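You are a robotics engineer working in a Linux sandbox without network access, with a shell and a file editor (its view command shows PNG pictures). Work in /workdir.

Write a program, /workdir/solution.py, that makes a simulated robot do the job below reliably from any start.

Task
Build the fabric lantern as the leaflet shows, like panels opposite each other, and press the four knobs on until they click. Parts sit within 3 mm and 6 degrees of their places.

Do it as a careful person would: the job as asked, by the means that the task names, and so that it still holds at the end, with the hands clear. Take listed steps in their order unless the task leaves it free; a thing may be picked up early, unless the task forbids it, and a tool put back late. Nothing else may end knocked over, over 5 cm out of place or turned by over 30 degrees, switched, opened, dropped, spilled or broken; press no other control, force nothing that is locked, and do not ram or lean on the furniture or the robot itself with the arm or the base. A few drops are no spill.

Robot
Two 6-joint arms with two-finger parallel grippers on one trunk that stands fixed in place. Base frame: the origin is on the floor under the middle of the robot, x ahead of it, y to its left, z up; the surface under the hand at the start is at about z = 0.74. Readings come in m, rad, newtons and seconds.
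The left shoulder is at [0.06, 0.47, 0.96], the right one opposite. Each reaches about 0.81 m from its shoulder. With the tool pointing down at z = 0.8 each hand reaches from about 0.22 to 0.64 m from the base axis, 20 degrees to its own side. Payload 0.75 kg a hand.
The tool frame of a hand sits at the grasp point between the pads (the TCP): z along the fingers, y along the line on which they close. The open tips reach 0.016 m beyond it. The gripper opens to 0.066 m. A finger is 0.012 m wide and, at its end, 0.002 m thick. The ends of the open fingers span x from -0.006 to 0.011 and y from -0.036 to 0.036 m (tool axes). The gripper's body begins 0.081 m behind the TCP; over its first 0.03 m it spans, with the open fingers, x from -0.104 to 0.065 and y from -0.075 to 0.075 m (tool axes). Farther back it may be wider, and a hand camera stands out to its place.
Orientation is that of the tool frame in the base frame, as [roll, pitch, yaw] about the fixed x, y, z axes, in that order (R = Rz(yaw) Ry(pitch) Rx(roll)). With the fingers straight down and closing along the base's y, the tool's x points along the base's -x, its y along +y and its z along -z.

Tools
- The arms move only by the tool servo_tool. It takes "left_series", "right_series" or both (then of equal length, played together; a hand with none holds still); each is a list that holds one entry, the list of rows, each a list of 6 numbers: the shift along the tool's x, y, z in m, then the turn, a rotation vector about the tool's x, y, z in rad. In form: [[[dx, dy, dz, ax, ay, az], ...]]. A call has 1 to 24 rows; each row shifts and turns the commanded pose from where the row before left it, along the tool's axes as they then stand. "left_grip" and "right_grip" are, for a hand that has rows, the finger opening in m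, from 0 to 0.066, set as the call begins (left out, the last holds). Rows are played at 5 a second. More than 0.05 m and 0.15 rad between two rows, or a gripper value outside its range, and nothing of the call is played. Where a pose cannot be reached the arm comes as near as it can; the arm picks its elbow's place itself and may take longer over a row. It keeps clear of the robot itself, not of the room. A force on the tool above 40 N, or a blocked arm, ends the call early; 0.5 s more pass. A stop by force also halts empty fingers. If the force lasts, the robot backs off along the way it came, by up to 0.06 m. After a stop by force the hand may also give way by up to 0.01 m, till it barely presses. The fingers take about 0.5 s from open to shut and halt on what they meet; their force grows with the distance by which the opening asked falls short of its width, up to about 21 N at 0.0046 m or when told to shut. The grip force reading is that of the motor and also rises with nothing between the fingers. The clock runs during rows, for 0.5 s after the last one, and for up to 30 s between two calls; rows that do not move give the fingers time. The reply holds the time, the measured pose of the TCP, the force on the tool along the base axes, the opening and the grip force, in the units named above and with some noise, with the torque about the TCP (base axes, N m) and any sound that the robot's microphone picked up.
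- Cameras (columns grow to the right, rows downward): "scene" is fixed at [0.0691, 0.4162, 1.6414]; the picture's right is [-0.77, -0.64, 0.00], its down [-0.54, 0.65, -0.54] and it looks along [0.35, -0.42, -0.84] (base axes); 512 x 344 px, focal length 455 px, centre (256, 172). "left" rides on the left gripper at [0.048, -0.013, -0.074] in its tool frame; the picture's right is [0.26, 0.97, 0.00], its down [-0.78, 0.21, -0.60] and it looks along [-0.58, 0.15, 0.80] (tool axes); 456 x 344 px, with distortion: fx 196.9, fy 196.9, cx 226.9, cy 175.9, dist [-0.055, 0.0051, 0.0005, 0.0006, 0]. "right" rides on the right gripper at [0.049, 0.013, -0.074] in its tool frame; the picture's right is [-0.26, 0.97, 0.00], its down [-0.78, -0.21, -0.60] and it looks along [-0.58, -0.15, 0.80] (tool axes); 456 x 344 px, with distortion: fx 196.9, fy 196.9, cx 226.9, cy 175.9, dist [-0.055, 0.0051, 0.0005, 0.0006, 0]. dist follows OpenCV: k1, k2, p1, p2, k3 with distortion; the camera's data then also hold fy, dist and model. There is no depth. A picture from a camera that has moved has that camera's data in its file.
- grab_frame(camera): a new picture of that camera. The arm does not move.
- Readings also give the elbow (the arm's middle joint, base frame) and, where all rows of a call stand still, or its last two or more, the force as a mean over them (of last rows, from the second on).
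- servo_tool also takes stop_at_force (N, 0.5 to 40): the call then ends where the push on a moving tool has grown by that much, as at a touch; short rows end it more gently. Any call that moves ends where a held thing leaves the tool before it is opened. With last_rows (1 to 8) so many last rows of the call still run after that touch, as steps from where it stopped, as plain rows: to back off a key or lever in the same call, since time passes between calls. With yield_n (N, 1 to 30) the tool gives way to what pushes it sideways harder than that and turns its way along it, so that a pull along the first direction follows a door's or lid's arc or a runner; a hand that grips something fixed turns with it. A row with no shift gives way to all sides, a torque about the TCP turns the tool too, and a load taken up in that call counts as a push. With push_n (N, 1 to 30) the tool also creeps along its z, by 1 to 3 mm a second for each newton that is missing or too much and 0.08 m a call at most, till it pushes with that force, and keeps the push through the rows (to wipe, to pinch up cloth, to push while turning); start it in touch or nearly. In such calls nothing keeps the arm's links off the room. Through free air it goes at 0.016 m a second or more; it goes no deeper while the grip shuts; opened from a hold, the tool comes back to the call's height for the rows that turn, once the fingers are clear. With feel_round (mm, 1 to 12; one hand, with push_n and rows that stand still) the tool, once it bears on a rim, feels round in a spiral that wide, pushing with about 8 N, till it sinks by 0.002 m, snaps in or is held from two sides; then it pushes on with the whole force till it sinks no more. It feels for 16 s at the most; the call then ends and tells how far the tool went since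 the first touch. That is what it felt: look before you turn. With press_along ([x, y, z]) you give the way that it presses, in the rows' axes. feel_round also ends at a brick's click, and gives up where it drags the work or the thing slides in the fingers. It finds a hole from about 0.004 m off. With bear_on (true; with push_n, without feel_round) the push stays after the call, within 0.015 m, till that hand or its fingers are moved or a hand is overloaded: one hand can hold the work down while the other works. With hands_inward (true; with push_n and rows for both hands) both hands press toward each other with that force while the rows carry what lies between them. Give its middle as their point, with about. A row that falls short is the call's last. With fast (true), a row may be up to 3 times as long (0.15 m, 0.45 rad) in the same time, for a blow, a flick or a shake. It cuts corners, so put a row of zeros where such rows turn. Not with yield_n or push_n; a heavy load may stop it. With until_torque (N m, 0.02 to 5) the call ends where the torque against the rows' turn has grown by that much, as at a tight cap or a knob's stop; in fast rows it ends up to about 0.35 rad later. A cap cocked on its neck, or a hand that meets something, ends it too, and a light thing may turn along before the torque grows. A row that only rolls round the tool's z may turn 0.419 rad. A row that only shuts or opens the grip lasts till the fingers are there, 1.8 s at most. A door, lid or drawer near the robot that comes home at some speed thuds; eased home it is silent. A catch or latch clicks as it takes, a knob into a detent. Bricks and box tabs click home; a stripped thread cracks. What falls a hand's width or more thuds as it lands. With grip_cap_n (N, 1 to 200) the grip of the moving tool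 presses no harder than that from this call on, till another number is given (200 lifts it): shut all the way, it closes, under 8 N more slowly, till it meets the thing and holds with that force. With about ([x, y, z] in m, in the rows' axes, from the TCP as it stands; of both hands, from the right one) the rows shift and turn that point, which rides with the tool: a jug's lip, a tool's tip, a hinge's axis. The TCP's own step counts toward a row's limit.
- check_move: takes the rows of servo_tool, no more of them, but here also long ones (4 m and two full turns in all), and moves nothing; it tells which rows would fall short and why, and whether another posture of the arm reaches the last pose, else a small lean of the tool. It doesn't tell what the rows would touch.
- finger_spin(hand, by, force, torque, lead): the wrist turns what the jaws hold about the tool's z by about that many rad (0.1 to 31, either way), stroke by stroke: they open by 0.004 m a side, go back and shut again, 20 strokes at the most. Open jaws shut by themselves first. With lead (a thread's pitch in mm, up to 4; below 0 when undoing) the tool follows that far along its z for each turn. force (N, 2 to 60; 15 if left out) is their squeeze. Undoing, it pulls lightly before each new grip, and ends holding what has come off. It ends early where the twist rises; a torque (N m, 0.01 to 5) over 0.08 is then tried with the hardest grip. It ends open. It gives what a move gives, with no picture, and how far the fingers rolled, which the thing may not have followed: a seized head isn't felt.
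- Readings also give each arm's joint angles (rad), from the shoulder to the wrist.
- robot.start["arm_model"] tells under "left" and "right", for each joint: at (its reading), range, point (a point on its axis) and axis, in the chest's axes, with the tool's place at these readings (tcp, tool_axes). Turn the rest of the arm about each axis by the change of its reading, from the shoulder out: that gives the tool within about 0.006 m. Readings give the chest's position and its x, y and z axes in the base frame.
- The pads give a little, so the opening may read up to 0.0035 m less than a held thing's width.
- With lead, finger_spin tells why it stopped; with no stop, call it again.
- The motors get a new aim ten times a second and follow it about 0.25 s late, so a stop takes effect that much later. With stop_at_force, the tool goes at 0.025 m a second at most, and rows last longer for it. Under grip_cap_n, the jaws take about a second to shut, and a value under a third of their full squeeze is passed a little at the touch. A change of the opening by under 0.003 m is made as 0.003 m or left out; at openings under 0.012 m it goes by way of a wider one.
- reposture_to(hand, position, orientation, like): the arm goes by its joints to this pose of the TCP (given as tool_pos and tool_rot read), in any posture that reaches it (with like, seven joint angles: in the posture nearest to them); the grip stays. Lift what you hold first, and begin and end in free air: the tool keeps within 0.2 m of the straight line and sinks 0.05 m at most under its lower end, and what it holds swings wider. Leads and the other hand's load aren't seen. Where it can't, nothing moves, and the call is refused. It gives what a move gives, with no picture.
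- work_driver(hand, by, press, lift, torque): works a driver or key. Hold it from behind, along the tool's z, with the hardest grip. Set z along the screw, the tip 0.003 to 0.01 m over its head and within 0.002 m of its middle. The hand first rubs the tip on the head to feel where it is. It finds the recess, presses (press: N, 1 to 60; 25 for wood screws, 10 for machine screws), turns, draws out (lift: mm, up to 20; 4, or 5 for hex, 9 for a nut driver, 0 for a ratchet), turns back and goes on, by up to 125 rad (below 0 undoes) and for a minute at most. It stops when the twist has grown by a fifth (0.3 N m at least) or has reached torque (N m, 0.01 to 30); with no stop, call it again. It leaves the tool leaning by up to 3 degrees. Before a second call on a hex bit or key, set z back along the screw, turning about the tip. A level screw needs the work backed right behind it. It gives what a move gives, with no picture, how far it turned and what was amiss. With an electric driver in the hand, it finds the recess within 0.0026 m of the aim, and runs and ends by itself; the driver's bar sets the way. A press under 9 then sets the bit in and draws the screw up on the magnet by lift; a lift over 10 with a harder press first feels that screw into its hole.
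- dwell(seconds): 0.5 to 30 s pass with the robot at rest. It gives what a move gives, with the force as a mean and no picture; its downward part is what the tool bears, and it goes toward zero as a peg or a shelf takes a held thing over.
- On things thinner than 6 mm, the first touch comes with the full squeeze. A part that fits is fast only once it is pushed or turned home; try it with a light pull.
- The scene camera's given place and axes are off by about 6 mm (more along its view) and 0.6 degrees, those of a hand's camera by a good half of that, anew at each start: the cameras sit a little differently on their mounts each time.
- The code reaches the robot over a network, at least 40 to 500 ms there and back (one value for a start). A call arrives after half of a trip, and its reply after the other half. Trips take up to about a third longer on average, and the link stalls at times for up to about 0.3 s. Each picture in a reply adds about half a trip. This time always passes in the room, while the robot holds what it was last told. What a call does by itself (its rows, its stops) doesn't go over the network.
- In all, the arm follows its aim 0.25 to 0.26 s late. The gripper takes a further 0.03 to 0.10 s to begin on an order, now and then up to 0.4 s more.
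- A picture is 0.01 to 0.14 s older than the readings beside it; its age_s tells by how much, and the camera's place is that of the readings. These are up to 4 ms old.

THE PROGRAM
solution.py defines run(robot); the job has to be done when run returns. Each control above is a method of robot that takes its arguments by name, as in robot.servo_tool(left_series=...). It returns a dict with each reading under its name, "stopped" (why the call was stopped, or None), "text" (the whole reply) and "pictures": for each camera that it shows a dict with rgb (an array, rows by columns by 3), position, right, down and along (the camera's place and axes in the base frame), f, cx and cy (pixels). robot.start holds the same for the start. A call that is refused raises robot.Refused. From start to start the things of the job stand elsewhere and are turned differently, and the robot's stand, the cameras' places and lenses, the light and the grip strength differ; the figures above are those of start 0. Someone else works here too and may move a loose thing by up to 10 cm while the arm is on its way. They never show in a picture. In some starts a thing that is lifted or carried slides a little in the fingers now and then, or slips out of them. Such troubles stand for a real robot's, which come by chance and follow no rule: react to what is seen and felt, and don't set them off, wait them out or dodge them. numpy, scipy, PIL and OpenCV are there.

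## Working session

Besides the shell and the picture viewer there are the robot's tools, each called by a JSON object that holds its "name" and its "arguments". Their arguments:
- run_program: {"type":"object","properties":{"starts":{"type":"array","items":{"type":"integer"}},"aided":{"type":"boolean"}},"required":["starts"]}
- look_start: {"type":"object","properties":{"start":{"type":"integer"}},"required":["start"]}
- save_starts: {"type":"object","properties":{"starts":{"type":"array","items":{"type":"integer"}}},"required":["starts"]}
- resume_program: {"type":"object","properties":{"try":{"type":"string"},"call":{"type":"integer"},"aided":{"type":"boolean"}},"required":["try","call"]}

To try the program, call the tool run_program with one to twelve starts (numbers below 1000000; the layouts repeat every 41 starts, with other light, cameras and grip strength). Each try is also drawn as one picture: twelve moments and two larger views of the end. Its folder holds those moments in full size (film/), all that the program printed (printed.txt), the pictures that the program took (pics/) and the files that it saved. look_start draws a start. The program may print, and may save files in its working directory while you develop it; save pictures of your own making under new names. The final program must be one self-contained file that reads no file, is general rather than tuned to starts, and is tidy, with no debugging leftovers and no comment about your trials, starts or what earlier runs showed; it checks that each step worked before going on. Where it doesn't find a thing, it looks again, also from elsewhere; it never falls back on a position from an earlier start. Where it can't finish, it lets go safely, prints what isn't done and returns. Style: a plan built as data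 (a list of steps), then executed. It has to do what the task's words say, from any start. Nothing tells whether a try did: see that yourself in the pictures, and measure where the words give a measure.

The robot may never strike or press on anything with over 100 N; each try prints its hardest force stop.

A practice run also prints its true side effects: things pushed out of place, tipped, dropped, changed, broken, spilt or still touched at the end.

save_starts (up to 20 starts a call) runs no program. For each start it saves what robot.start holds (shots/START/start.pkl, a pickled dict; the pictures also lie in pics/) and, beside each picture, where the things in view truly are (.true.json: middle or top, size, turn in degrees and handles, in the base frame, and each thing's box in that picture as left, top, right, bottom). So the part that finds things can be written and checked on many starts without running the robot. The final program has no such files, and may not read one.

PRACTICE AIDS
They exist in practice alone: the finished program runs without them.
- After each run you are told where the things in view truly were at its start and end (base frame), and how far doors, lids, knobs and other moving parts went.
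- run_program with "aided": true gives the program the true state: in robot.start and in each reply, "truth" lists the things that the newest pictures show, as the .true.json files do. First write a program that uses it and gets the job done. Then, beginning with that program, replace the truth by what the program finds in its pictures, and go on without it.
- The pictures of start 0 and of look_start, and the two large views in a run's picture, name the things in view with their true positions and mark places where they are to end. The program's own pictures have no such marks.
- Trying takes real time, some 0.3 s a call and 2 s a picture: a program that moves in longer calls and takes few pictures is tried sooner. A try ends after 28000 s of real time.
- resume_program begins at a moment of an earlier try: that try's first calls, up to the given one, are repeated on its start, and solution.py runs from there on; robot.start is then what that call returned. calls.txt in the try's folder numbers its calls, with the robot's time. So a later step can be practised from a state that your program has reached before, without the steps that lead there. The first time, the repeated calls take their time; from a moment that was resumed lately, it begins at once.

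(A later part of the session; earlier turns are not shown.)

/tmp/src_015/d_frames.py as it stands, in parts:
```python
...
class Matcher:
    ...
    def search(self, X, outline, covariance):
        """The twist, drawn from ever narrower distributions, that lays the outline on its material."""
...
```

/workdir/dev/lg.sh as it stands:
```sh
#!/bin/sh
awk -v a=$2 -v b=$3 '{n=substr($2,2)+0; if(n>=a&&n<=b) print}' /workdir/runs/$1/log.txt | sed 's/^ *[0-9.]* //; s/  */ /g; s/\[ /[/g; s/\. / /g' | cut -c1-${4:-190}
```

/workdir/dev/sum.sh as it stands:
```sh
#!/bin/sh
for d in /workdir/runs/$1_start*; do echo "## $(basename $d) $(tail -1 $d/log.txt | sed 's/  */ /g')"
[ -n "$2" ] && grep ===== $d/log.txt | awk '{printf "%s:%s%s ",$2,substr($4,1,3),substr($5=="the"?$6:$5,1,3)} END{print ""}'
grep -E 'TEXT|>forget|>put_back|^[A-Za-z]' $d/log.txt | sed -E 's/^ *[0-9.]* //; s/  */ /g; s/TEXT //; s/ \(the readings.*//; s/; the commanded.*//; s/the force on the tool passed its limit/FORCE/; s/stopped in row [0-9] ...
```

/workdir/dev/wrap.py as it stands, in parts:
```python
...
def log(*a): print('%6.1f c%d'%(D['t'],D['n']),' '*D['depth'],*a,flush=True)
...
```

{"name": "run_program", "arguments": {"starts": [2,3,4,6,9,13,16,17,18,20], "aided": true}}

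```text
start 2: the program ran to its end; ended at 1172 s after 564 calls; force stops 0; side effects: none; picture: runs/027_start2/film.png
truly, at the start (base frame, m): lantern base middle [0.439, -0.079, 0.752], turned -96.0 degrees; brass candle cup middle [0.335, -0.245, 0.75], turned -40.0 degrees; battery candle middle [0.463, 0.061, 0.769], turned -67.0 degrees; grooved post middle [0.492, 0.34, 0.835], turned 175.0 degrees; red lantern panel middle [0.505, -0.264, 0.815], turned -23.0 degrees; grooved post middle [0.487, 0.288, 0.835], turned 85.0 degrees; cream lantern panel middle [0.489, -0.302, 0.815], turned -23.0 degrees; grooved post middle [0.483, 0.236, 0.835], turned 85.0 degrees; red lantern panel middle [0.471, -0.347, 0.815], turned -23.0 degrees; grooved post middle [0.479, 0.185, 0.835], turned 175.0 degrees; cream lantern panel middle [0.45, -0.397, 0.815], turned -23.0 degrees; lantern top frame middle [0.343, 0.265, 0.768], turned 98.0 degrees; red knob middle [0.268, -0.088, 0.749], turned 69.0 degrees; red knob middle [0.33, 0.008, 0.749], turned 72.0 degrees; red knob middle [0.304, 0.06, 0.749], turned 112.0 degrees; red knob middle [0.417, 0.127, 0.749], turned -89.0 degrees
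truly, at the end (base frame, m): lantern base middle [0.303, -0.074, 0.752], turned -69.0 degrees; grooved post middle [0.332, -0.01, 0.835], turned -158.0 degrees; red lantern panel middle [0.285, -0.028, 0.833], turned 21.0 degrees; grooved post middle [0.239, -0.046, 0.835], turned -68.0 degrees; cream lantern panel middle [0.35, -0.056, 0.833], turned 111.0 degrees; grooved post middle [0.275, -0.139, 0.835], turned 21.0 degrees; red lantern panel middle [0.321, -0.121, 0.833], turned 21.0 degrees; grooved post middle [0.368, -0.103, 0.835], turned 110.0 degrees; cream lantern panel middle [0.257, -0.093, 0.833], turned 111.0 degrees; lantern top frame middle [0.303, -0.074, 0.932], turned -159.0 degrees; red knob middle [0.368, -0.103, 0.923], turned 118.0 degrees; red knob middle [0.275, -0.139, 0.923], turned -174.0 degrees; red knob middle [0.239, -0.046, 0.923], turned 172.0 degrees; red knob middle [0.332, -0.01, 0.923], turned -104.0 degrees; panel block middle [0.479, -0.327, 0.752], turned -113.0 degrees; post block middle [0.483, 0.264, 0.752], turned -94.0 degrees

start 3: the program ran to its end; ended at 1022 s after 521 calls; force stops 0; side effects: none; picture: runs/027_start3/film.png
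truly, at the start (base frame, m): lantern base middle [0.311, -0.286, 0.752], turned 9.0 degrees; brass candle cup middle [0.522, -0.069, 0.75], turned 32.0 degrees; battery candle middle [0.606, 0.076, 0.769], turned 21.0 degrees; grooved post middle [0.567, 0.379, 0.835], turned -168.0 degrees; red lantern panel middle [0.558, -0.185, 0.815], turned -29.0 degrees; grooved post middle [0.578, 0.328, 0.835], turned 102.0 degrees; cream lantern panel middle [0.538, -0.222, 0.815], turned -29.0 degrees; grooved post middle [0.588, 0.277, 0.835], turned 102.0 degrees; red lantern panel middle [0.515, -0.264, 0.815], turned -29.0 degrees; grooved post middle [0.598, 0.226, 0.835], turned -168.0 degrees; cream lantern panel middle [0.488, -0.311, 0.815], turned -29.0 degrees; lantern top frame middle [0.489, 0.06, 0.768], turned 92.0 degrees; red knob middle [0.469, 0.215, 0.749], turned -141.0 degrees; red knob middle [0.367, 0.046, 0.749], turned -74.0 degrees; red knob middle [0.36, 0.102, 0.749], turned 68.0 degrees; red knob middle [0.432, 0.367, 0.749], turned -69.0 degrees
truly, at the end (base frame, m): lantern base middle [0.305, -0.082, 0.752], turned 22.0 degrees; grooved post middle [0.332, -0.017, 0.836], turned -157.0 degrees; red lantern panel middle [0.286, -0.036, 0.833], turned 23.0 degrees; grooved post middle [0.239, -0.055, 0.835], turned -68.0 degrees; grooved post middle [0.278, -0.147, 0.836], turned 22.0 degrees; red lantern panel middle [0.324, -0.128, 0.833], turned 22.0 degrees; grooved post middle [0.37, -0.109, 0.835], turned 113.0 degrees; cream lantern panel middle [0.258, -0.101, 0.833], turned 113.0 degrees; lantern top frame middle [0.305, -0.082, 0.932], turned 22.0 degrees; red knob middle [0.37, -0.109, 0.923], turned 103.0 degrees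; red knob middle [0.239, -0.055, 0.923], turned 5.0 degrees; red knob middle [0.331, -0.017, 0.923], turned -90.0 degrees; red knob middle [0.278, -0.147, 0.923], turned 54.0 degrees

start 4: the program ran to its end; ended at 1175 s after 551 calls; force stops 0; side effects: none; picture: runs/027_start4/film.png
truly, at the start (base frame, m): lantern base middle [0.506, -0.028, 0.752], turned 104.0 degrees; brass candle cup middle [0.362, -0.092, 0.75], turned 8.0 degrees; battery candle middle [0.241, -0.029, 0.769], turned -20.0 degrees; grooved post middle [0.54, 0.309, 0.835], turned 170.0 degrees; red lantern panel middle [0.481, -0.291, 0.815], turned 8.0 degrees; grooved post middle [0.532, 0.258, 0.835], turned 80.0 degrees; cream lantern panel middle [0.487, -0.332, 0.815], turned 8.0 degrees; grooved post middle [0.523, 0.206, 0.835], turned 80.0 degrees; red lantern panel middle [0.493, -0.379, 0.815], turned 8.0 degrees; grooved post middle [0.515, 0.155, 0.835], turned 170.0 degrees; cream lantern panel middle [0.501, -0.433, 0.815], turned 8.0 degrees; lantern top frame middle [0.309, 0.165, 0.768], turned 73.0 degrees; red knob middle [0.317, -0.029, 0.749], turned 123.0 degrees; red knob middle [0.304, -0.088, 0.749], turned -49.0 degrees; red knob middle [0.482, -0.143, 0.749], turned 93.0 degrees; red knob middle [0.444, 0.096, 0.749], turned -167.0 degrees
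truly, at the end (base frame, m): lantern base middle [0.303, -0.073, 0.752], turned 111.0 degrees; battery candle middle [0.303, -0.073, 0.79], turned -130.0 degrees; grooved post middle [0.367, -0.102, 0.835], turned 111.0 degrees; red lantern panel middle [0.284, -0.026, 0.833], turned 21.0 degrees; grooved post middle [0.274, -0.137, 0.836], turned 20.0 degrees; cream lantern panel middle [0.35, -0.056, 0.833], turned 111.0 degrees; grooved post middle [0.238, -0.044, 0.835], turned -69.0 degrees; red lantern panel middle [0.32, -0.12, 0.833], turned 21.0 degrees; grooved post middle [0.332, -0.008, 0.836], turned -160.0 degrees; cream lantern panel middle [0.256, -0.09, 0.833], turned 111.0 degrees; lantern top frame middle [0.303, -0.073, 0.932], turned -159.0 degrees; red knob middle [0.274, -0.137, 0.923], turned 99.0 degrees; red knob middle [0.367, -0.102, 0.923], turned -65.0 degrees; red knob middle [0.238, -0.044, 0.923], turned 154.0 degrees; red knob middle [0.332, -0.008, 0.923], turned -173.0 degrees; panel block middle [0.49, -0.359, 0.752], turned -82.0 degrees

start 6: the program ran to its end; ended at 1225 s after 545 calls; force stops 0; side effects: none; picture: runs/027_start6/film.png
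truly, at the start (base frame, m): lantern base middle [0.474, -0.084, 0.752], turned -94.0 degrees; brass candle cup middle [0.346, -0.135, 0.75], turned -128.0 degrees; battery candle middle [0.42, 0.041, 0.769], turned -103.0 degrees; grooved post middle [0.571, 0.307, 0.835], turned -169.0 degrees; red lantern panel middle [0.528, -0.25, 0.815], turned -34.0 degrees; grooved post middle [0.581, 0.256, 0.835], turned 101.0 degrees; cream lantern panel middle [0.505, -0.284, 0.815], turned -34.0 degrees; grooved post middle [0.59, 0.205, 0.835], turned 101.0 degrees; red lantern panel middle [0.478, -0.324, 0.815], turned -34.0 degrees; grooved post middle [0.6, 0.154, 0.835], turned -169.0 degrees; cream lantern panel middle [0.447, -0.369, 0.815], turned -34.0 degrees; lantern top frame middle [0.394, 0.205, 0.768], turned -145.0 degrees; red knob middle [0.281, -0.051, 0.749], turned -16.0 degrees; red knob middle [0.472, 0.055, 0.749], turned -171.0 degrees; red knob middle [0.554, 0.017, 0.749], turned 1.0 degrees; red knob middle [0.607, -0.058, 0.749], turned -129.0 degrees
truly, at the end (base frame, m): lantern base middle [0.306, -0.067, 0.752], turned -67.0 degrees; grooved post middle [0.332, -0.001, 0.836], turned -157.0 degrees; red lantern panel middle [0.286, -0.021, 0.833], turned 23.0 degrees; grooved post middle [0.24, -0.04, 0.835], turned -67.0 degrees; grooved post middle [0.279, -0.132, 0.836], turned 22.0 degrees; red lantern panel middle [0.325, -0.113, 0.833], turned 23.0 degrees; grooved post middle [0.371, -0.093, 0.835], turned 113.0 degrees; cream lantern panel middle [0.259, -0.086, 0.833], turned 113.0 degrees; lantern top frame middle [0.305, -0.066, 0.932], turned -157.0 degrees; red knob middle [0.24, -0.04, 0.923], turned 75.0 degrees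; red knob middle [0.332, -0.001, 0.923], turned -177.0 degrees; red knob middle [0.371, -0.093, 0.923], turned 87.0 degrees; panel block middle [0.49, -0.307, 0.752], turned -124.0 degrees

start 9: the program ran to its end; ended at 997 s after 538 calls; force stops 0; side effects: none; picture: runs/027_start9/film.png
truly, at the start (base frame, m): lantern base middle [0.363, -0.075, 0.752], turned 149.0 degrees; brass candle cup middle [0.228, -0.22, 0.75], turned 106.0 degrees; battery candle middle [0.257, 0.106, 0.769], turned 99.0 degrees; grooved post middle [0.491, 0.346, 0.835], turned 177.0 degrees; red lantern panel middle [0.379, -0.251, 0.815], turned -13.0 degrees; grooved post middle [0.488, 0.294, 0.835], turned 87.0 degrees; cream lantern panel middle [0.37, -0.292, 0.815], turned -13.0 degrees; grooved post middle [0.485, 0.242, 0.835], turned 87.0 degrees; red lantern panel middle [0.359, -0.339, 0.815], turned -13.0 degrees; grooved post middle [0.483, 0.19, 0.835], turned 177.0 degrees; cream lantern panel middle [0.347, -0.392, 0.815], turned -13.0 degrees; lantern top frame middle [0.24, 0.237, 0.768], turned 104.0 degrees; red knob middle [0.427, 0.096, 0.749], turned -143.0 degrees; red knob middle [0.497, 0.067, 0.749], turned 48.0 degrees; red knob middle [0.506, -0.032, 0.749], turned -82.0 degrees; panel block middle [0.364, -0.319, 0.752], turned -103.0 degrees
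truly, at the end (base frame, m): lantern base middle [0.298, -0.07, 0.752], turned 113.0 degrees; brass candle cup middle [0.298, -0.069, 0.767], turned -8.0 degrees; battery candle middle [0.297, -0.07, 0.79], turned -159.0 degrees; grooved post middle [0.363, -0.097, 0.836], turned 113.0 degrees; red lantern panel middle [0.278, -0.024, 0.833], turned 23.0 degrees; grooved post middle [0.271, -0.136, 0.836], turned 23.0 degrees; grooved post middle [0.232, -0.043, 0.835], turned -68.0 degrees; red lantern panel middle [0.317, -0.116, 0.833], turned 23.0 degrees; grooved post middle [0.325, -0.005, 0.835], turned -158.0 degrees; cream lantern panel middle [0.252, -0.089, 0.833], turned 113.0 degrees; lantern top frame middle [0.298, -0.07, 0.932], turned -157.0 degrees; red knob middle [0.232, -0.043, 0.923], turned -147.0 degrees; red knob middle [0.363, -0.097, 0.923], turned 107.0 degrees; red knob middle [0.271, -0.136, 0.923], turned -74.0 degrees; panel block middle [0.364, -0.319, 0.752], turned -103.0 degrees; post block middle [0.487, 0.268, 0.752], turned -93.0 degrees

start 13: the program ran to its end; ended at 1098 s after 595 calls; force stops 0; side effects: none; picture: runs/027_start13/film.png
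truly, at the start (base frame, m): lantern base middle [0.461, -0.014, 0.752], turned -22.0 degrees; brass candle cup middle [0.318, -0.211, 0.75], turned -173.0 degrees; battery candle middle [0.288, -0.121, 0.769], turned 127.0 degrees; grooved post middle [0.529, 0.283, 0.835], turned -168.0 degrees; red lantern panel middle [0.49, -0.255, 0.815], turned -27.0 degrees; grooved post middle [0.539, 0.232, 0.835], turned 102.0 degrees; cream lantern panel middle [0.471, -0.293, 0.815], turned -27.0 degrees; grooved post middle [0.55, 0.181, 0.835], turned 102.0 degrees; red lantern panel middle [0.449, -0.335, 0.815], turned -27.0 degrees; grooved post middle [0.56, 0.131, 0.835], turned -168.0 degrees; cream lantern panel middle [0.424, -0.383, 0.815], turned -27.0 degrees; lantern top frame middle [0.335, 0.265, 0.768], turned -143.0 degrees; red knob middle [0.447, 0.116, 0.749], turned 158.0 degrees; red knob middle [0.379, 0.107, 0.749], turned 128.0 degrees; red knob middle [0.447, -0.145, 0.749], turned -84.0 degrees; red knob middle [0.325, 0.051, 0.749], turned 158.0 degrees
truly, at the end (base frame, m): lantern base middle [0.308, -0.07, 0.752], turned 22.0 degrees; grooved post middle [0.336, -0.005, 0.835], turned -159.0 degrees; red lantern panel middle [0.29, -0.024, 0.833], turned 22.0 degrees; grooved post middle [0.243, -0.042, 0.835], turned -68.0 degrees; cream lantern panel middle [0.355, -0.052, 0.833], turned 112.0 degrees; grooved post middle [0.28, -0.135, 0.835], turned 22.0 degrees; red lantern panel middle [0.327, -0.116, 0.833], turned 21.0 degrees; grooved post middle [0.373, -0.098, 0.835], turned 112.0 degrees; cream lantern panel middle [0.262, -0.089, 0.833], turned 112.0 degrees; lantern top frame middle [0.308, -0.07, 0.932], turned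 22.0 degrees; red knob middle [0.336, -0.005, 0.923], turned 138.0 degrees; red knob middle [0.373, -0.098, 0.923], turned -89.0 degrees; red knob middle [0.243, -0.042, 0.923], turned -20.0 degrees; red knob middle [0.28, -0.135, 0.923], turned -141.0 degrees; panel block middle [0.458, -0.317, 0.752], turned -117.0 degrees

start 16: the program ran to its end; ended at 1048 s after 572 calls; force stops 0; side effects: none; picture: runs/027_start16/film.png
truly, at the start (base frame, m): lantern base middle [0.472, -0.15, 0.752], turned 93.0 degrees; brass candle cup middle [0.297, -0.182, 0.75], turned 109.0 degrees; battery candle middle [0.583, 0.026, 0.769], turned -41.0 degrees; grooved post middle [0.496, 0.294, 0.835], turned -173.0 degrees; red lantern panel middle [0.413, -0.291, 0.815], turned 20.0 degrees; grooved post middle [0.502, 0.242, 0.835], turned 97.0 degrees; cream lantern panel middle [0.427, -0.33, 0.815], turned 20.0 degrees; grooved post middle [0.508, 0.191, 0.835], turned 97.0 degrees; red lantern panel middle [0.444, -0.375, 0.815], turned 20.0 degrees; grooved post middle [0.515, 0.139, 0.835], turned -173.0 degrees; cream lantern panel middle [0.463, -0.426, 0.815], turned 20.0 degrees; lantern top frame middle [0.362, 0.218, 0.768], turned -102.0 degrees; red knob middle [0.374, 0.075, 0.749], turned -79.0 degrees; red knob middle [0.293, 0.078, 0.749], turned -54.0 degrees; red knob middle [0.224, 0.115, 0.749], turned -134.0 degrees; post block middle [0.505, 0.216, 0.752], turned -83.0 degrees
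truly, at the end (base frame, m): lantern base middle [0.298, -0.071, 0.752], turned 112.0 degrees; battery candle middle [0.297, -0.071, 0.79], turned 97.0 degrees; grooved post middle [0.326, -0.006, 0.836], turned -159.0 degrees; red lantern panel middle [0.28, -0.024, 0.833], turned 23.0 degrees; grooved post middle [0.233, -0.044, 0.835], turned -68.0 degrees; cream lantern panel middle [0.253, -0.09, 0.833], turned 112.0 degrees; grooved post middle [0.271, -0.136, 0.836], turned 22.0 degrees; red lantern panel middle [0.318, -0.117, 0.833], turned 22.0 degrees; grooved post middle [0.364, -0.098, 0.835], turned 112.0 degrees; cream lantern panel middle [0.345, -0.052, 0.833], turned 112.0 degrees; lantern top frame middle [0.299, -0.071, 0.932], turned 22.0 degrees; red knob middle [0.233, -0.044, 0.923], turned 122.0 degrees; red knob middle [0.271, -0.137, 0.923], turned -62.0 degrees; red knob middle [0.364, -0.098, 0.923], turned 37.0 degrees; red knob middle [0.326, -0.005, 0.923], turned -15.0 degrees; panel block middle [0.437, -0.355, 0.752], turned -70.0 degrees

start 17: the program ran to its end; ended at 927 s after 521 calls; force stops 0; side effects: none; picture: runs/027_start17/film.png
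truly, at the start (base frame, m): lantern base middle [0.504, 0.018, 0.752], turned 17.0 degrees; brass candle cup middle [0.295, -0.202, 0.75], turned -38.0 degrees; battery candle middle [0.579, -0.106, 0.769], turned 21.0 degrees; grooved post middle [0.565, 0.308, 0.835], turned -178.0 degrees; red lantern panel middle [0.431, -0.244, 0.815], turned 10.0 degrees; grooved post middle [0.567, 0.256, 0.835], turned 92.0 degrees; cream lantern panel middle [0.438, -0.285, 0.815], turned 10.0 degrees; grooved post middle [0.57, 0.204, 0.835], turned 92.0 degrees; red lantern panel middle [0.446, -0.332, 0.815], turned 10.0 degrees; grooved post middle [0.572, 0.152, 0.835], turned -178.0 degrees; cream lantern panel middle [0.456, -0.386, 0.815], turned 10.0 degrees; lantern top frame middle [0.431, 0.236, 0.768], turned -74.0 degrees; red knob middle [0.497, 0.366, 0.749], turned -57.0 degrees; red knob middle [0.374, -0.08, 0.749], turned -121.0 degrees; red knob middle [0.277, 0.26, 0.749], turned 109.0 degrees; red knob middle [0.334, -0.274, 0.749], turned 30.0 degrees
truly, at the end (base frame, m): lantern base middle [0.316, -0.064, 0.752], turned -64.0 degrees; grooved post middle [0.339, 0.003, 0.836], turned -154.0 degrees; red lantern panel middle [0.294, -0.019, 0.833], turned 26.0 degrees; grooved post middle [0.249, -0.041, 0.835], turned -63.0 degrees; cream lantern panel middle [0.361, -0.042, 0.833], turned -63.0 degrees; grooved post middle [0.294, -0.131, 0.836], turned 26.0 degrees; red lantern panel middle [0.339, -0.109, 0.833], turned 26.0 degrees; grooved post middle [0.383, -0.087, 0.835], turned 117.0 degrees; cream lantern panel middle [0.271, -0.087, 0.833], turned 117.0 degrees; lantern top frame middle [0.317, -0.064, 0.932], turned 26.0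 degrees; red knob middle [0.383, -0.087, 0.923], turned 100.0 degrees; red knob middle [0.294, -0.131, 0.923], turned -42.0 degrees; red knob middle [0.339, 0.003, 0.923], turned -145.0 degrees; red knob middle [0.249, -0.041, 0.923], turned 90.0 degrees; panel block middle [0.443, -0.312, 0.752], turned -80.0 degrees

start 18: the program ran to its end; ended at 1184 s after 592 calls; force stops 0; side effects: none; picture: runs/027_start18/film.png
truly, at the start (base frame, m): lantern base middle [0.435, -0.016, 0.752], turned -90.0 degrees; brass candle cup middle [0.26, -0.152, 0.75], turned -170.0 degrees; battery candle middle [0.308, -0.063, 0.769], turned -5.0 degrees; grooved post middle [0.552, 0.344, 0.835], turned 149.0 degrees; red lantern panel middle [0.43, -0.262, 0.815], turned -22.0 degrees; grooved post middle [0.526, 0.299, 0.835], turned 59.0 degrees; cream lantern panel middle [0.414, -0.3, 0.815], turned -22.0 degrees; grooved post middle [0.499, 0.255, 0.835], turned 59.0 degrees; red lantern panel middle [0.396, -0.345, 0.815], turned -22.0 degrees; grooved post middle [0.473, 0.21, 0.835], turned 149.0 degrees; cream lantern panel middle [0.376, -0.395, 0.815], turned -22.0 degrees; lantern top frame middle [0.323, 0.292, 0.768], turned 85.0 degrees; red knob middle [0.265, 0.008, 0.749], turned -47.0 degrees; red knob middle [0.319, -0.004, 0.749], turned -67.0 degrees; red knob middle [0.381, 0.122, 0.749], turned -117.0 degrees; red knob middle [0.41, -0.141, 0.749], turned -178.0 degrees
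truly, at the end (base frame, m): lantern base middle [0.294, -0.071, 0.752], turned -68.0 degrees; grooved post middle [0.322, -0.007, 0.836], turned -158.0 degrees; red lantern panel middle [0.275, -0.025, 0.833], turned 22.0 degrees; grooved post middle [0.229, -0.043, 0.836], turned -68.0 degrees; cream lantern panel middle [0.341, -0.052, 0.833], turned 112.0 degrees; grooved post middle [0.266, -0.136, 0.836], turned 22.0 degrees; red lantern panel middle [0.313, -0.118, 0.833], turned 22.0 degrees; grooved post middle [0.359, -0.099, 0.836], turned 112.0 degrees; cream lantern panel middle [0.248, -0.09, 0.833], turned 112.0 degrees; lantern top frame middle [0.294, -0.071, 0.932], turned -158.0 degrees; red knob middle [0.359, -0.099, 0.923], turned 63.0 degrees; red knob middle [0.229, -0.043, 0.923], turned -9.0 degrees; red knob middle [0.322, -0.007, 0.923], turned -121.0 degrees; red knob middle [0.266, -0.136, 0.923], turned -138.0 degrees; panel block middle [0.404, -0.325, 0.752], turned -112.0 degrees; post block middle [0.512, 0.277, 0.752], turned -120.0 degrees

start 20: the program ran to its end; ended at 993 s after 485 calls; force stops 0; side effects: none; picture: runs/027_start20/film.png
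truly, at the start (base frame, m): lantern base middle [0.406, -0.011, 0.752], turned -137.0 degrees; brass candle cup middle [0.241, -0.28, 0.75], turned 154.0 degrees; battery candle middle [0.25, -0.02, 0.769], turned 12.0 degrees; grooved post middle [0.54, 0.296, 0.835], turned 173.0 degrees; red lantern panel middle [0.43, -0.212, 0.815], turned -14.0 degrees; grooved post middle [0.534, 0.244, 0.835], turned 83.0 degrees; cream lantern panel middle [0.42, -0.252, 0.815], turned -14.0 degrees; grooved post middle [0.529, 0.193, 0.835], turned 83.0 degrees; red lantern panel middle [0.408, -0.299, 0.815], turned -14.0 degrees; grooved post middle [0.523, 0.141, 0.835], turned 173.0 degrees; cream lantern panel middle [0.395, -0.351, 0.815], turned -14.0 degrees; lantern top frame middle [0.331, 0.246, 0.768], turned -174.0 degrees; red knob middle [0.269, 0.107, 0.749], turned -79.0 degrees; red knob middle [0.451, 0.121, 0.749], turned -18.0 degrees; red knob middle [0.22, 0.078, 0.749], turned 86.0 degrees; red knob middle [0.455, 0.375, 0.749], turned -8.0 degrees
truly, at the end (base frame, m): lantern base middle [0.305, -0.067, 0.752], turned -155.0 degrees; battery candle middle [0.305, -0.068, 0.79], turned 67.0 degrees; grooved post middle [0.371, -0.092, 0.835], turned 115.0 degrees; red lantern panel middle [0.284, -0.022, 0.833], turned 24.0 degrees; grooved post middle [0.28, -0.134, 0.836], turned 25.0 degrees; grooved post middle [0.238, -0.042, 0.835], turned -65.0 degrees; red lantern panel middle [0.326, -0.113, 0.833], turned 25.0 degrees; grooved post middle [0.329, -0.001, 0.836], turned -155.0 degrees; cream lantern panel middle [0.259, -0.088, 0.833], turned 115.0 degrees; lantern top frame middle [0.305, -0.067, 0.932], turned 25.0 degrees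; red knob middle [0.371, -0.092, 0.923], turned 7.0 degrees; red knob middle [0.238, -0.042, 0.923], turned -51.0 degrees; red knob middle [0.329, -0.001, 0.923], turned -163.0 degrees; red knob middle [0.28, -0.134, 0.923], turned 174.0 degrees; panel block middle [0.413, -0.279, 0.752], turned -104.0 degrees
```

```bash
cd /workdir && dev/sum.sh 027
```

```text
## 027_start13 1097.9 c595 real 1583 cpu 115
c76 >put_back base[308. -71. 752.]|c388 left hand out of reach, approached as far as the arm can: row 1 (row 1: the arm can't take that pose from|lay the top frame on the pins: the left arm was stopped: out of reach|c451 heard: snap|c482 heard: snap|c526 heard: snap|c592 heard: snap|The lantern is built.|
## 027_start16 1047.9 c572 real 1483 cpu 105
c35 >forget cup[ 298. -187. 750.]|lay the base between the arms: the cup is not where it was|c37 >forget cup[ 250. -221. 750.]|c75 >put_back base[300. -74. 751.]|c460 heard: snap|c495 heard: snap|c533 heard: snap|c569 heard: snap|The lantern is built.|
## 027_start17  927.0 c521 real 1296 cpu 89
c82 >put_back base[321. -63. 752.]|c404 heard: snap|c444 heard: snap|c484 heard: snap|c518 heard: snap|The lantern is built.|
## 027_start18 1183.6 c592 real 1621 cpu 121
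c101 >put_back base[297. -72. 752.]|c485 heard: snap|c525 heard: snap|c556 heard: snap|c589 heard: snap|The lantern is built.|
## 027_start2 1171.9 c564 real 1596 cpu 114
c38 >forget knob[268. -88. 749.]|lay the base between the arms: the knob is not where it was|c82 >put_back base[302. -75. 752.]|c448 heard: snap|c482 heard: snap|c521 heard: snap|c561 heard: snap|The lantern is built.|
## 027_start20  993.3 c485 real 1372 cpu 104
c69 >put_back base[308. -63. 751.]|set the cup into the base: there is no way to move the cup|c374 heard: snap|c414 heard: snap|c449 heard: snap|c482 heard: snap|The lantern is built.|
## 027_start3 1022.1 c521 real 1453 cpu 124
c54 >put_back base[304. -78. 750.]|c378 heard: snap|c415 heard: snap|set knob 3 on its pin: there is no way to move the knob|set knob 3 on its pin: the knob has slid too far in the fingers|c430 >put_back knob[ 371. -107. 945.]|c471 heard: snap|c518 heard: snap|The lantern is built.|
## 027_start4 1174.8 c551 real 1594 cpu 116
c104 >put_back base[299. -73. 750.]|c371 (left hand): the held thing left the tool|c372 >forget top frame[305. 167. 798.]|lay the top frame on the pins: the top frame slipped out of the fingers|c436 heard: snap|c474 heard: snap|c509 heard: snap|c548 heard: snap|The lantern is built.|
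## 027_start6 1224.4 c545 real 1629 cpu 102
c86 >put_back base[308. -73. 751.]|c92 >forget cup[ 373. -485. 750.]|set the cup into the base: the cup is not where it was|c435 heard: snap|c469 heard: snap|c501 heard: snap|c542 heard: snap|The lantern is built.|
## 027_start9  997.4 c538 real 1418 cpu 118
c73 >put_back base[300. -73. 751.]|lay the top frame on the pins: the left arm has no free way|c370 >put_back top frame[242. 236. 798.]|c445 heard: snap|c491 heard: snap|c535 heard: snap|set knob 4 on its pin: there is no way to move the knob|Not done: set knob 4 on its pin|
```

```bash
cd /workdir && cp -r src /tmp/src_027 && cp -r src dev/src_027; grep -n -E '=====|>seize|>set_aside|>forget|^[a-zA-Z]|FOUND' runs/027_start9/log.txt | grep -i -E 'knob|top' | cut -c1-150 | sed 's/  */ /g'; ls runs/027_start9/ck* | tr '\n' ' ' | sed 's#runs/027_start9/##g'; echo; grep -n -E '>seize|>set_aside|>forget|^[a-zA-Z]|FOUND' runs/027_start6/log.txt | grep cup | cut -c1-150 | sed 's/  */ /g'
```

```text
1: 0.0 c0 FOUND top frame[251. 233. 768.] tilt 0
5: 0.0 c0 FOUND knob[437. 88. 749.] tilt 0
6: 0.0 c0 FOUND knob[508. 58. 749.] tilt 0
10: 0.0 c0 FOUND knob[516. -38. 749.] tilt 0
33: 26.6 c14 FOUND knob[198. 40. 749.] tilt 0
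515: 636.1 c362 ===== lay the top frame on the pins
517: 636.1 c362 >seize top frame[243. 235. 768.] left cost 1.4 lean 19 goal [299. -73. 904.]
528:lay the top frame on the pins: the left arm has no free way
541: 671.8 c378 >seize top frame[394. 491. 768.] left cost 1.6 lean 18 goal [299. -73. 904.]
581: 720.8 c408 ===== set knob 1 on its pin
583: 720.8 c408 >seize knob[430. 93. 749.] left cost 2.5 lean 8 goal [234. -45. 916.]
617: 771.4 c434 ===== press knob 1 until it clicks
635: 797.1 c447 ===== set knob 2 on its pin
637: 797.1 c447 >seize knob[508. -36. 749.] right cost 3.3 lean 16 goal [ 272. -138. 916.]
678: 850.2 c480 ===== press knob 2 until it clicks
695: 874.5 c493 ===== set knob 3 on its pin
697: 874.5 c493 >seize knob[500. 64. 749.] left cost 8.1 lean 24 goal [364. -99. 916.]
733: 934.2 c524 ===== press knob 3 until it clicks
749: 964.3 c537 ===== set knob 4 on its pin
751: 964.3 c537 >set_aside knob[196. 39. 749.] knob[-50. 50. 176.5]
752:set knob 4 on its pin: there is no way to move the knob
754: 964.3 c537 >set_aside knob[196. 39. 749.] knob[-50. 50. 176.5]
755:set knob 4 on its pin: there is no way to move the knob
757: 964.3 c537 >set_aside knob[196. 39. 749.] knob[-50. 50. 176.5]
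758:set knob 4 on its pin: there is no way to move the knob
760: 964.3 c537 >set_aside knob[196. 39. 749.] knob[-50. 50. 176.5]
761:set knob 4 on its pin: there is no way to move the knob
763: 964.3 c537 >set_aside knob[196. 39. 749.] knob[-50. 50. 176.5]
764:set knob 4 on its pin: there is no way to move the knob
766: 964.3 c537 >set_aside knob[196. 39. 749.] knob[-50. 50. 176.5]
767:set knob 4 on its pin: there is no way to move the knob
773:Not done: set knob 4 on its pin; press knob 4 until it clicks
ck104.pkl ck127.pkl ck161.pkl ck184.pkl ck2.pkl ck226.pkl ck249.pkl ck274.pkl ck305.pkl ck332.pkl ck362.pkl ck408.pkl ck434.pkl ck447.pkl ck480.pkl ck493.pkl ck524.pkl ck537.pkl ck61.pkl ck76.pkl 
3: 0.0 c0 FOUND cup[ 341. -137. 750.] tilt 0
87: 125.5 c51 >set_aside cup[ 347. -142. 750.]
88: 125.5 c51 >seize cup[ 347. -142. 750.] right cost 2.4 lean 0 goal [ 370. -485. 740.]
142: 222.8 c89 >seize cup[ 373. -485. 750.] right cost 2.4 lean 0 goal [308. -73. 758.]
145: 233.3 c92 >forget cup[ 373. -485. 750.]
146: 233.3 c92 FOUND cup[ 433. -538. 750.] tilt 0
148:set the cup into the base: the cup is not where it was
153: 236.1 c94 >seize cup[ 433. -538. 750.] right cost 2.6 lean 0 goal [308. -73. 758.]
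```

View /workdir/runs/027_start9/film.png

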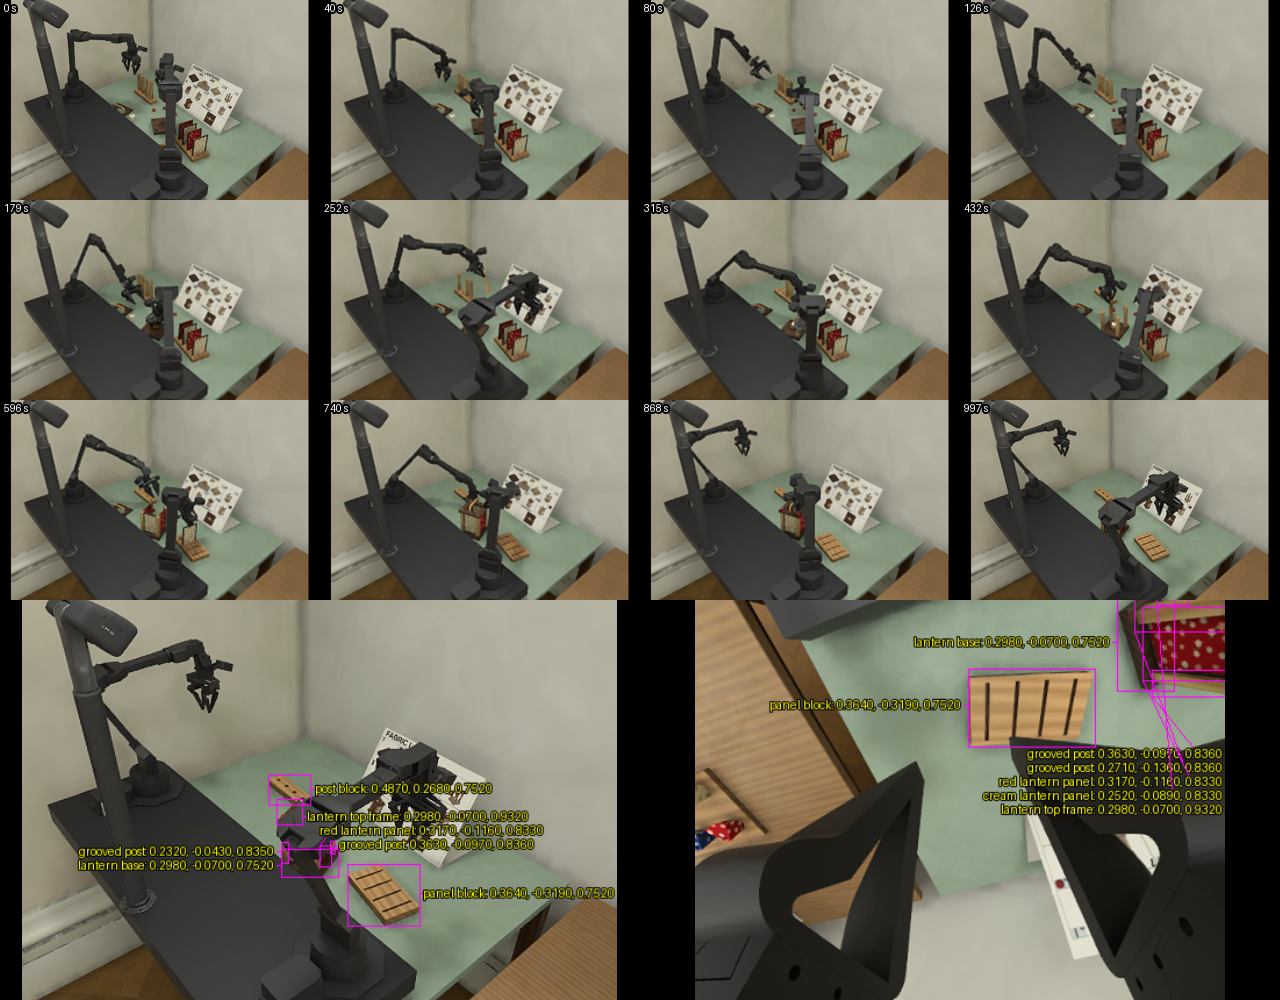

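```bash
cd /workdir; dev/lg.sh 027_start4 367 376 170; echo; dev/lg.sh 027_start13 385 392 250;echo; dev/lg.sh 027_start9 368 374 150
```

```text
c367 move l 25 [316.4 163.6 824.5] F [-7 7 2.] open 34.3 
c368 look l top:96 pos:83 red:76 pos:95 bas:71/86 kno:67/87
c369 move l 11 [304.8 167 784.3] F [2.1 -2.5 2.7] open 34.3 
c370 move l 1 [304.4 167.2 784.1] F [2.8 -2.7 5.6] open 8.9 
c371 TEXT stopped in row 6 (left hand): the held thing left the tool; the commanded pose is now the measured one
c371 STOPPED stopped in row 6 (left hand): the held thing left the tool; the commanded pose is now the measured one
c371 >take_command left
c372 >drop left
c372 >forget top frame[305 167 798.]
c372 move l 6 [305.1 167.5 814.4] F [0.8 -1.7 -0.9] open 0.0 
c372 >fit top frame[0 0 164.]
c372 >scan 
c373 move l 11 [270.5 221 999 ] F [5.4 -6.1 0.9] open 0.0 
c374 FOUND top frame[305 167 768.] tilt 0
c374 look l RK:100 pos:83 red:73 bas:95 cre:86 pos!:69
c374 >examine top frame[305 167 768.]
c375 move l 7 [334.9 147.4 838.8] F [-6 7.4 1.2] open 0.0 
c376 look l top:88 pos:86 bas:86
c376 >seize top frame[305 167 768.] left cost 1.7 lean 18 goal [300 -72 904.]

c385 move l 5 [309.5 -73.5 949.4] F [4.4 -10.2 10.6] open 8.9 OFF [-0.4 -2.6 2 -15.7 -0.9 7.3]
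c385 >push left 4
c386 move l 2 [309.2 -72.2 949.1] F [2.1 -6.8 10 ] open 8.9 OFF [-0.1 -1 1.7 -10.8 -2.3 4.2]
c386 >push left 8
c387 move l 3 [308.9 -71.5 949 ] F [0.9 -4 13.6] open 8.9 OFF [-0.1 -0.1 1.6 -7.1 -2.4 4.4]
c387 >let_go left 
c388 TEXT left hand out of reach, approached as far as the arm can: row 1 (row 1: the arm can't take that pose from this posture; short by 0.0 m and 0.07 rad)
c388 >take_command left
c389 move l 1 [308.8 -72.1 950.1] F [0.3 -0.2 -0.7] open 34.0 
c389 >fit top frame[0 0 164.]
c389 >seize top frame[308 -70 932.] right cost 0.4 lean 6 goal [308 -70 904.]
c389 >park left
c390 move l 23 [282.9 452.3 1066 ] F [5.8 -0.7 2.5] open 34.0 
c391 move r 1 [286.7 -153.6 969.3] F [-0.7 -0.1 1.6] open 33.7 
c392 move r 21 [303.7 -70.3 988 ] F [-6.3 -10.2 -3.3] open 33.7 

c368 move l 1 [242.5 235 784 ] F [1.4 0.7 3.4] open 9.0 
c369 move l 6 [241 236.3 812.5] F [0.3 -0.8 -7.7] open 9.0 
c369 >carry_over left 0.033
c369 >park right
c370 move r 17 [283.9 -444.9 1065.8] F [5 1.3 2.8] open 23.9 
c370 >park right
c370 >put_back top frame[242 236 798.]
c371 move l 11 [240.9 236.5 913.4] F [0.4 0.5 -6.9] open 9.0 
c371 >carry_over left 0.03
c372 move l 13 [398 489.8 813.9] F [2 -0.6 3.7] open 9.0 
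c373 look l *top!:28/40 RK:100 kno:100
c374 move l 6 [394.7 490.2 788.4] F [0.2 -0.1 2.7] open 9.0 
```

```bash
cd /workdir && cat > dev/att.py <<'E'
# per insertion: looks (settles) / lifts (failed probes)
import sys,glob,re
for d in sorted(glob.glob(f'/workdir/runs/{sys.argv[1]}_*')):
    out=[];cur=None
    for l in open(d+'/log.txt'):
        m=re.search(r'>insert\s+(\w\w\w)',l)
        if m: cur=[m[1],0,0,''];out.append(cur)
        elif cur and ' again ' in l: cur[1]+=1
        elif cur and '>push' in l: cur[3]+='p'
        elif '>let_go' in l or '>put_back' in l: cur=None
        elif '>examine' in l and out and '=====' not in prev: out[-1][3]+='e'
        prev=l
    print(d.split('_')[-1][5:].rjust(4),' '.join('%s%d%s'%(k[:2],n-1,p) for k,n,_,p in out))
E
python dev/att.py 027; grep -h -o 'F \[.*\] open' runs/027_*/log.txt | python -c "
import sys,numpy as np
F=np.array([[float(x) for x in l[3:l.index(']')].split()] for l in sys.stdin]);n=np.linalg.norm(F,axis=1);print(np.sort(n)[-20:].round())"; cat runs/027_start4/printed.txt | head
```

```text
  13 cu1 ca1 po4 po1p po1 po1p re1pp re1pp cr1pp cr2 to1pp to1pp kn1 kn1 kn2 kn6
  16 cu1 ca1 po6pp po1pp po2 po1 re5pp re1p cr1p cr1 to1pp kn1 kn1 kn1 kn1
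  17 cu1 ca1 po2pp po1 po1pp po1 re1 re4 cr1 cr1 to1pp kn1 kn3 kn1 kn1
  18 cu2 ca2 po5pp po1 po2 po1 re1pp re1pp cr3 cr2 to1pp kn1 kn1 kn1 kn1
   2 cu1 ca1 po1pp po2p po2 po2 re2 re3pp cr1 cr1 to1pp kn1 kn1 kn2 kn2
  20 cu1 ca1 po1pp po1 po1 po1 re1 re3 cr2 cr1 to1 kn1 kn2 kn1 kn1
   3 cu1 ca1 po1p po2 po1 po1 re2pp re1 cr1pp cr1pp to1pp kn1 kn1 kn0 kn1 kn3
   4 cu1 ca1 po3pp po1 po1 po1 re1pp re2 cr1 cr1e to1pp kn1 kn1 kn1 kn1
   6 cu2 ca2 po4pp po1pp po1 po1 re1p re1 cr1 cr1 to1pp kn1 kn1 kn1 kn1
   9 cu2 ca1 po2 po1 po4pp po1p re1pp re2p cr1 cr2p to2pp kn1 kn3 kn1
[22. 22. 22. 22. 22. 22. 22. 23. 23. 24. 24. 24. 25. 25. 25. 26. 28. 29.
 30. 33.]
```

```bash
cd /workdir && cat > dev/slide.py <<'E'
import sys,glob,re,numpy as np
HV=dict(cup=20,can=31,pos=30,red=173,cre=173,top=33,kno=20.5)
for d in sorted(sum([glob.glob(f'/workdir/runs/{a}_*') for a in sys.argv[1:]],[])):
    out=[];cur=None
    for l in open(d+'/log.txt'):
        m=re.search(r'>insert\s+(\w\w\w)',l)
        if m: cur=m[1]
        elif cur and ' again ' in l:
            v=np.array(re.search(r'OFF \[(.*?)\]',l)[1].split(),float);v[2]-=HV[cur]
            t=np.linalg.norm(v[3:5]);out.append('%s%+.0f/%.0f'%(cur[:2],v[2],t) if abs(v[2])>3.5 or t>50 else '.');cur=None
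        elif '>drop' in l: out.append('DROP')
    print(d.split('/')[-1],' '.join(out))
E
python dev/slide.py 021 022 027; dev/lg.sh 027_start3 424 432 170; grep -h -B8 '>drop' runs/021_start5/log.txt | cut -c1-150 | sed 's/  */ /g'
```

```text
021_start1 DROP cu-0/62
021_start3 . . . . . . re-5/8 . cr-4/9 . . kn+2/68 kn+5/73 . kn+9/30
021_start4 . . po-6/10 . . . . . . cr-5/16 . . kn+4/53 kn+7/42
021_start5 . . . . po-5/10 . . . . cr-6/1 DROP
021_start6 . . . po+15/33 . . re+4/15 . . . to-10/23 kn+6/2
021_start7 . . . . po+10/128 po-14/22 po+15/91 po-5/47
022_start1 
022_start10 
022_start11 . ca-6/12 . . . po-6/16 . . . po-12/27
022_start12 
022_start13 
022_start14 cu-7/6 . . . . . po+5/10 . . . . . . . to-6/4 . . . .
022_start15 
022_start23 
022_start5 
022_start7 . . . . . . . po+4/8 . . . . . . . . kn-2/53 . . .
022_start8 . . . po+6/15 . . po+5/9 . . po-4/2 po-11/5 po-8/7 po-9/11
022_start9 . . po-7/11 po+7/37 po+9/13 po-14/49 po-14/47 .
027_start13 . . . . . . . . . cr-5/9 . . . . . .
027_start16 . . . . . . . . . . to-7/65 kn+0/67 . . .
027_start17 . . . . . . . . . . . . . . .
027_start18 . . . . . . . . . . . . . . kn-6/28
027_start2 . . po-5/10 . . . . . . . . . . . .
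027_start20 . . . . . . . . . . . . kn-6/36 . .
027_start3 . . . . . . . re-4/10 . . . . . . kn-5/37 .
027_start4 . . . po-0/67 . . re-4/12 . . . DROP . kn-3/61 . . .
027_start6 . . . po-5/9 po-4/10 . . . . . . . . . .
027_start9 cu-5/19 . . . . . re-6/3 . . cr-7/9 . . . .
c424 move r 11 [287.3 -442.5 1067.9] F [6.5 1.4 3.3] open 40.0 
c426 move l 30 [369.9 -105.9 947.6] F [1.5 -1.4 2.4] open 20.8 
c426 >insert knob[370 -106 947.] base[304 -79 752.] 
c426 >post_watcher left False
c428 move r 28 [416.3 -140.9 955.5] F [-6.3 -4 2.9] open 40.0 
c429 look r OFF [-0.7 -0.4 19 -1.4 -3.3 -1 ] pos!:60 top:82 red:100 pos!:88 kno:80
c430 look l OFF [-1.6 -0.9 19.6 8.3 -23.2 -0.5] top!:71 pos:88 red!:47 RK:88 *kno:89 kno:100
c430 again OFF [-1.6 -0.9 19.6 11.6 -29 -0.4] kno:100 *kno:89
c430 >put_back knob[371 -107 945.]
c431 move l 5 [369.6 -105.3 947 ] F [-3.8 8.5 -4.5] open 20.8 
c431 >carry_over left 0.03
 788.6 c409 move l 1 [437.5 297.2 789.8] F [ 1.7 -0.3 3.5] open 9.0 
 790.6 c410 move l 6 [437. 297.7 819.1] F [ 0.3 -0.6 -6. ] open 9.0 
 790.6 c410 >carry_over left 0.033
 790.6 c410 >park right
 794.8 c411 move r 17 [ 277.5 -450.3 1069.1] F [6. 1. 4.1] open 23.9 
 801.3 c412 TEXT heard: thud
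 801.3 c412 TEXT stopped in row 24 (left hand): the held thing left the tool; the commanded pose is now the measured one
 801.3 c412 STOPPED stopped in row 24 (left hand): the held thing left the tool; the commanded pose is now the measured one
 801.3 c412 >drop left
```

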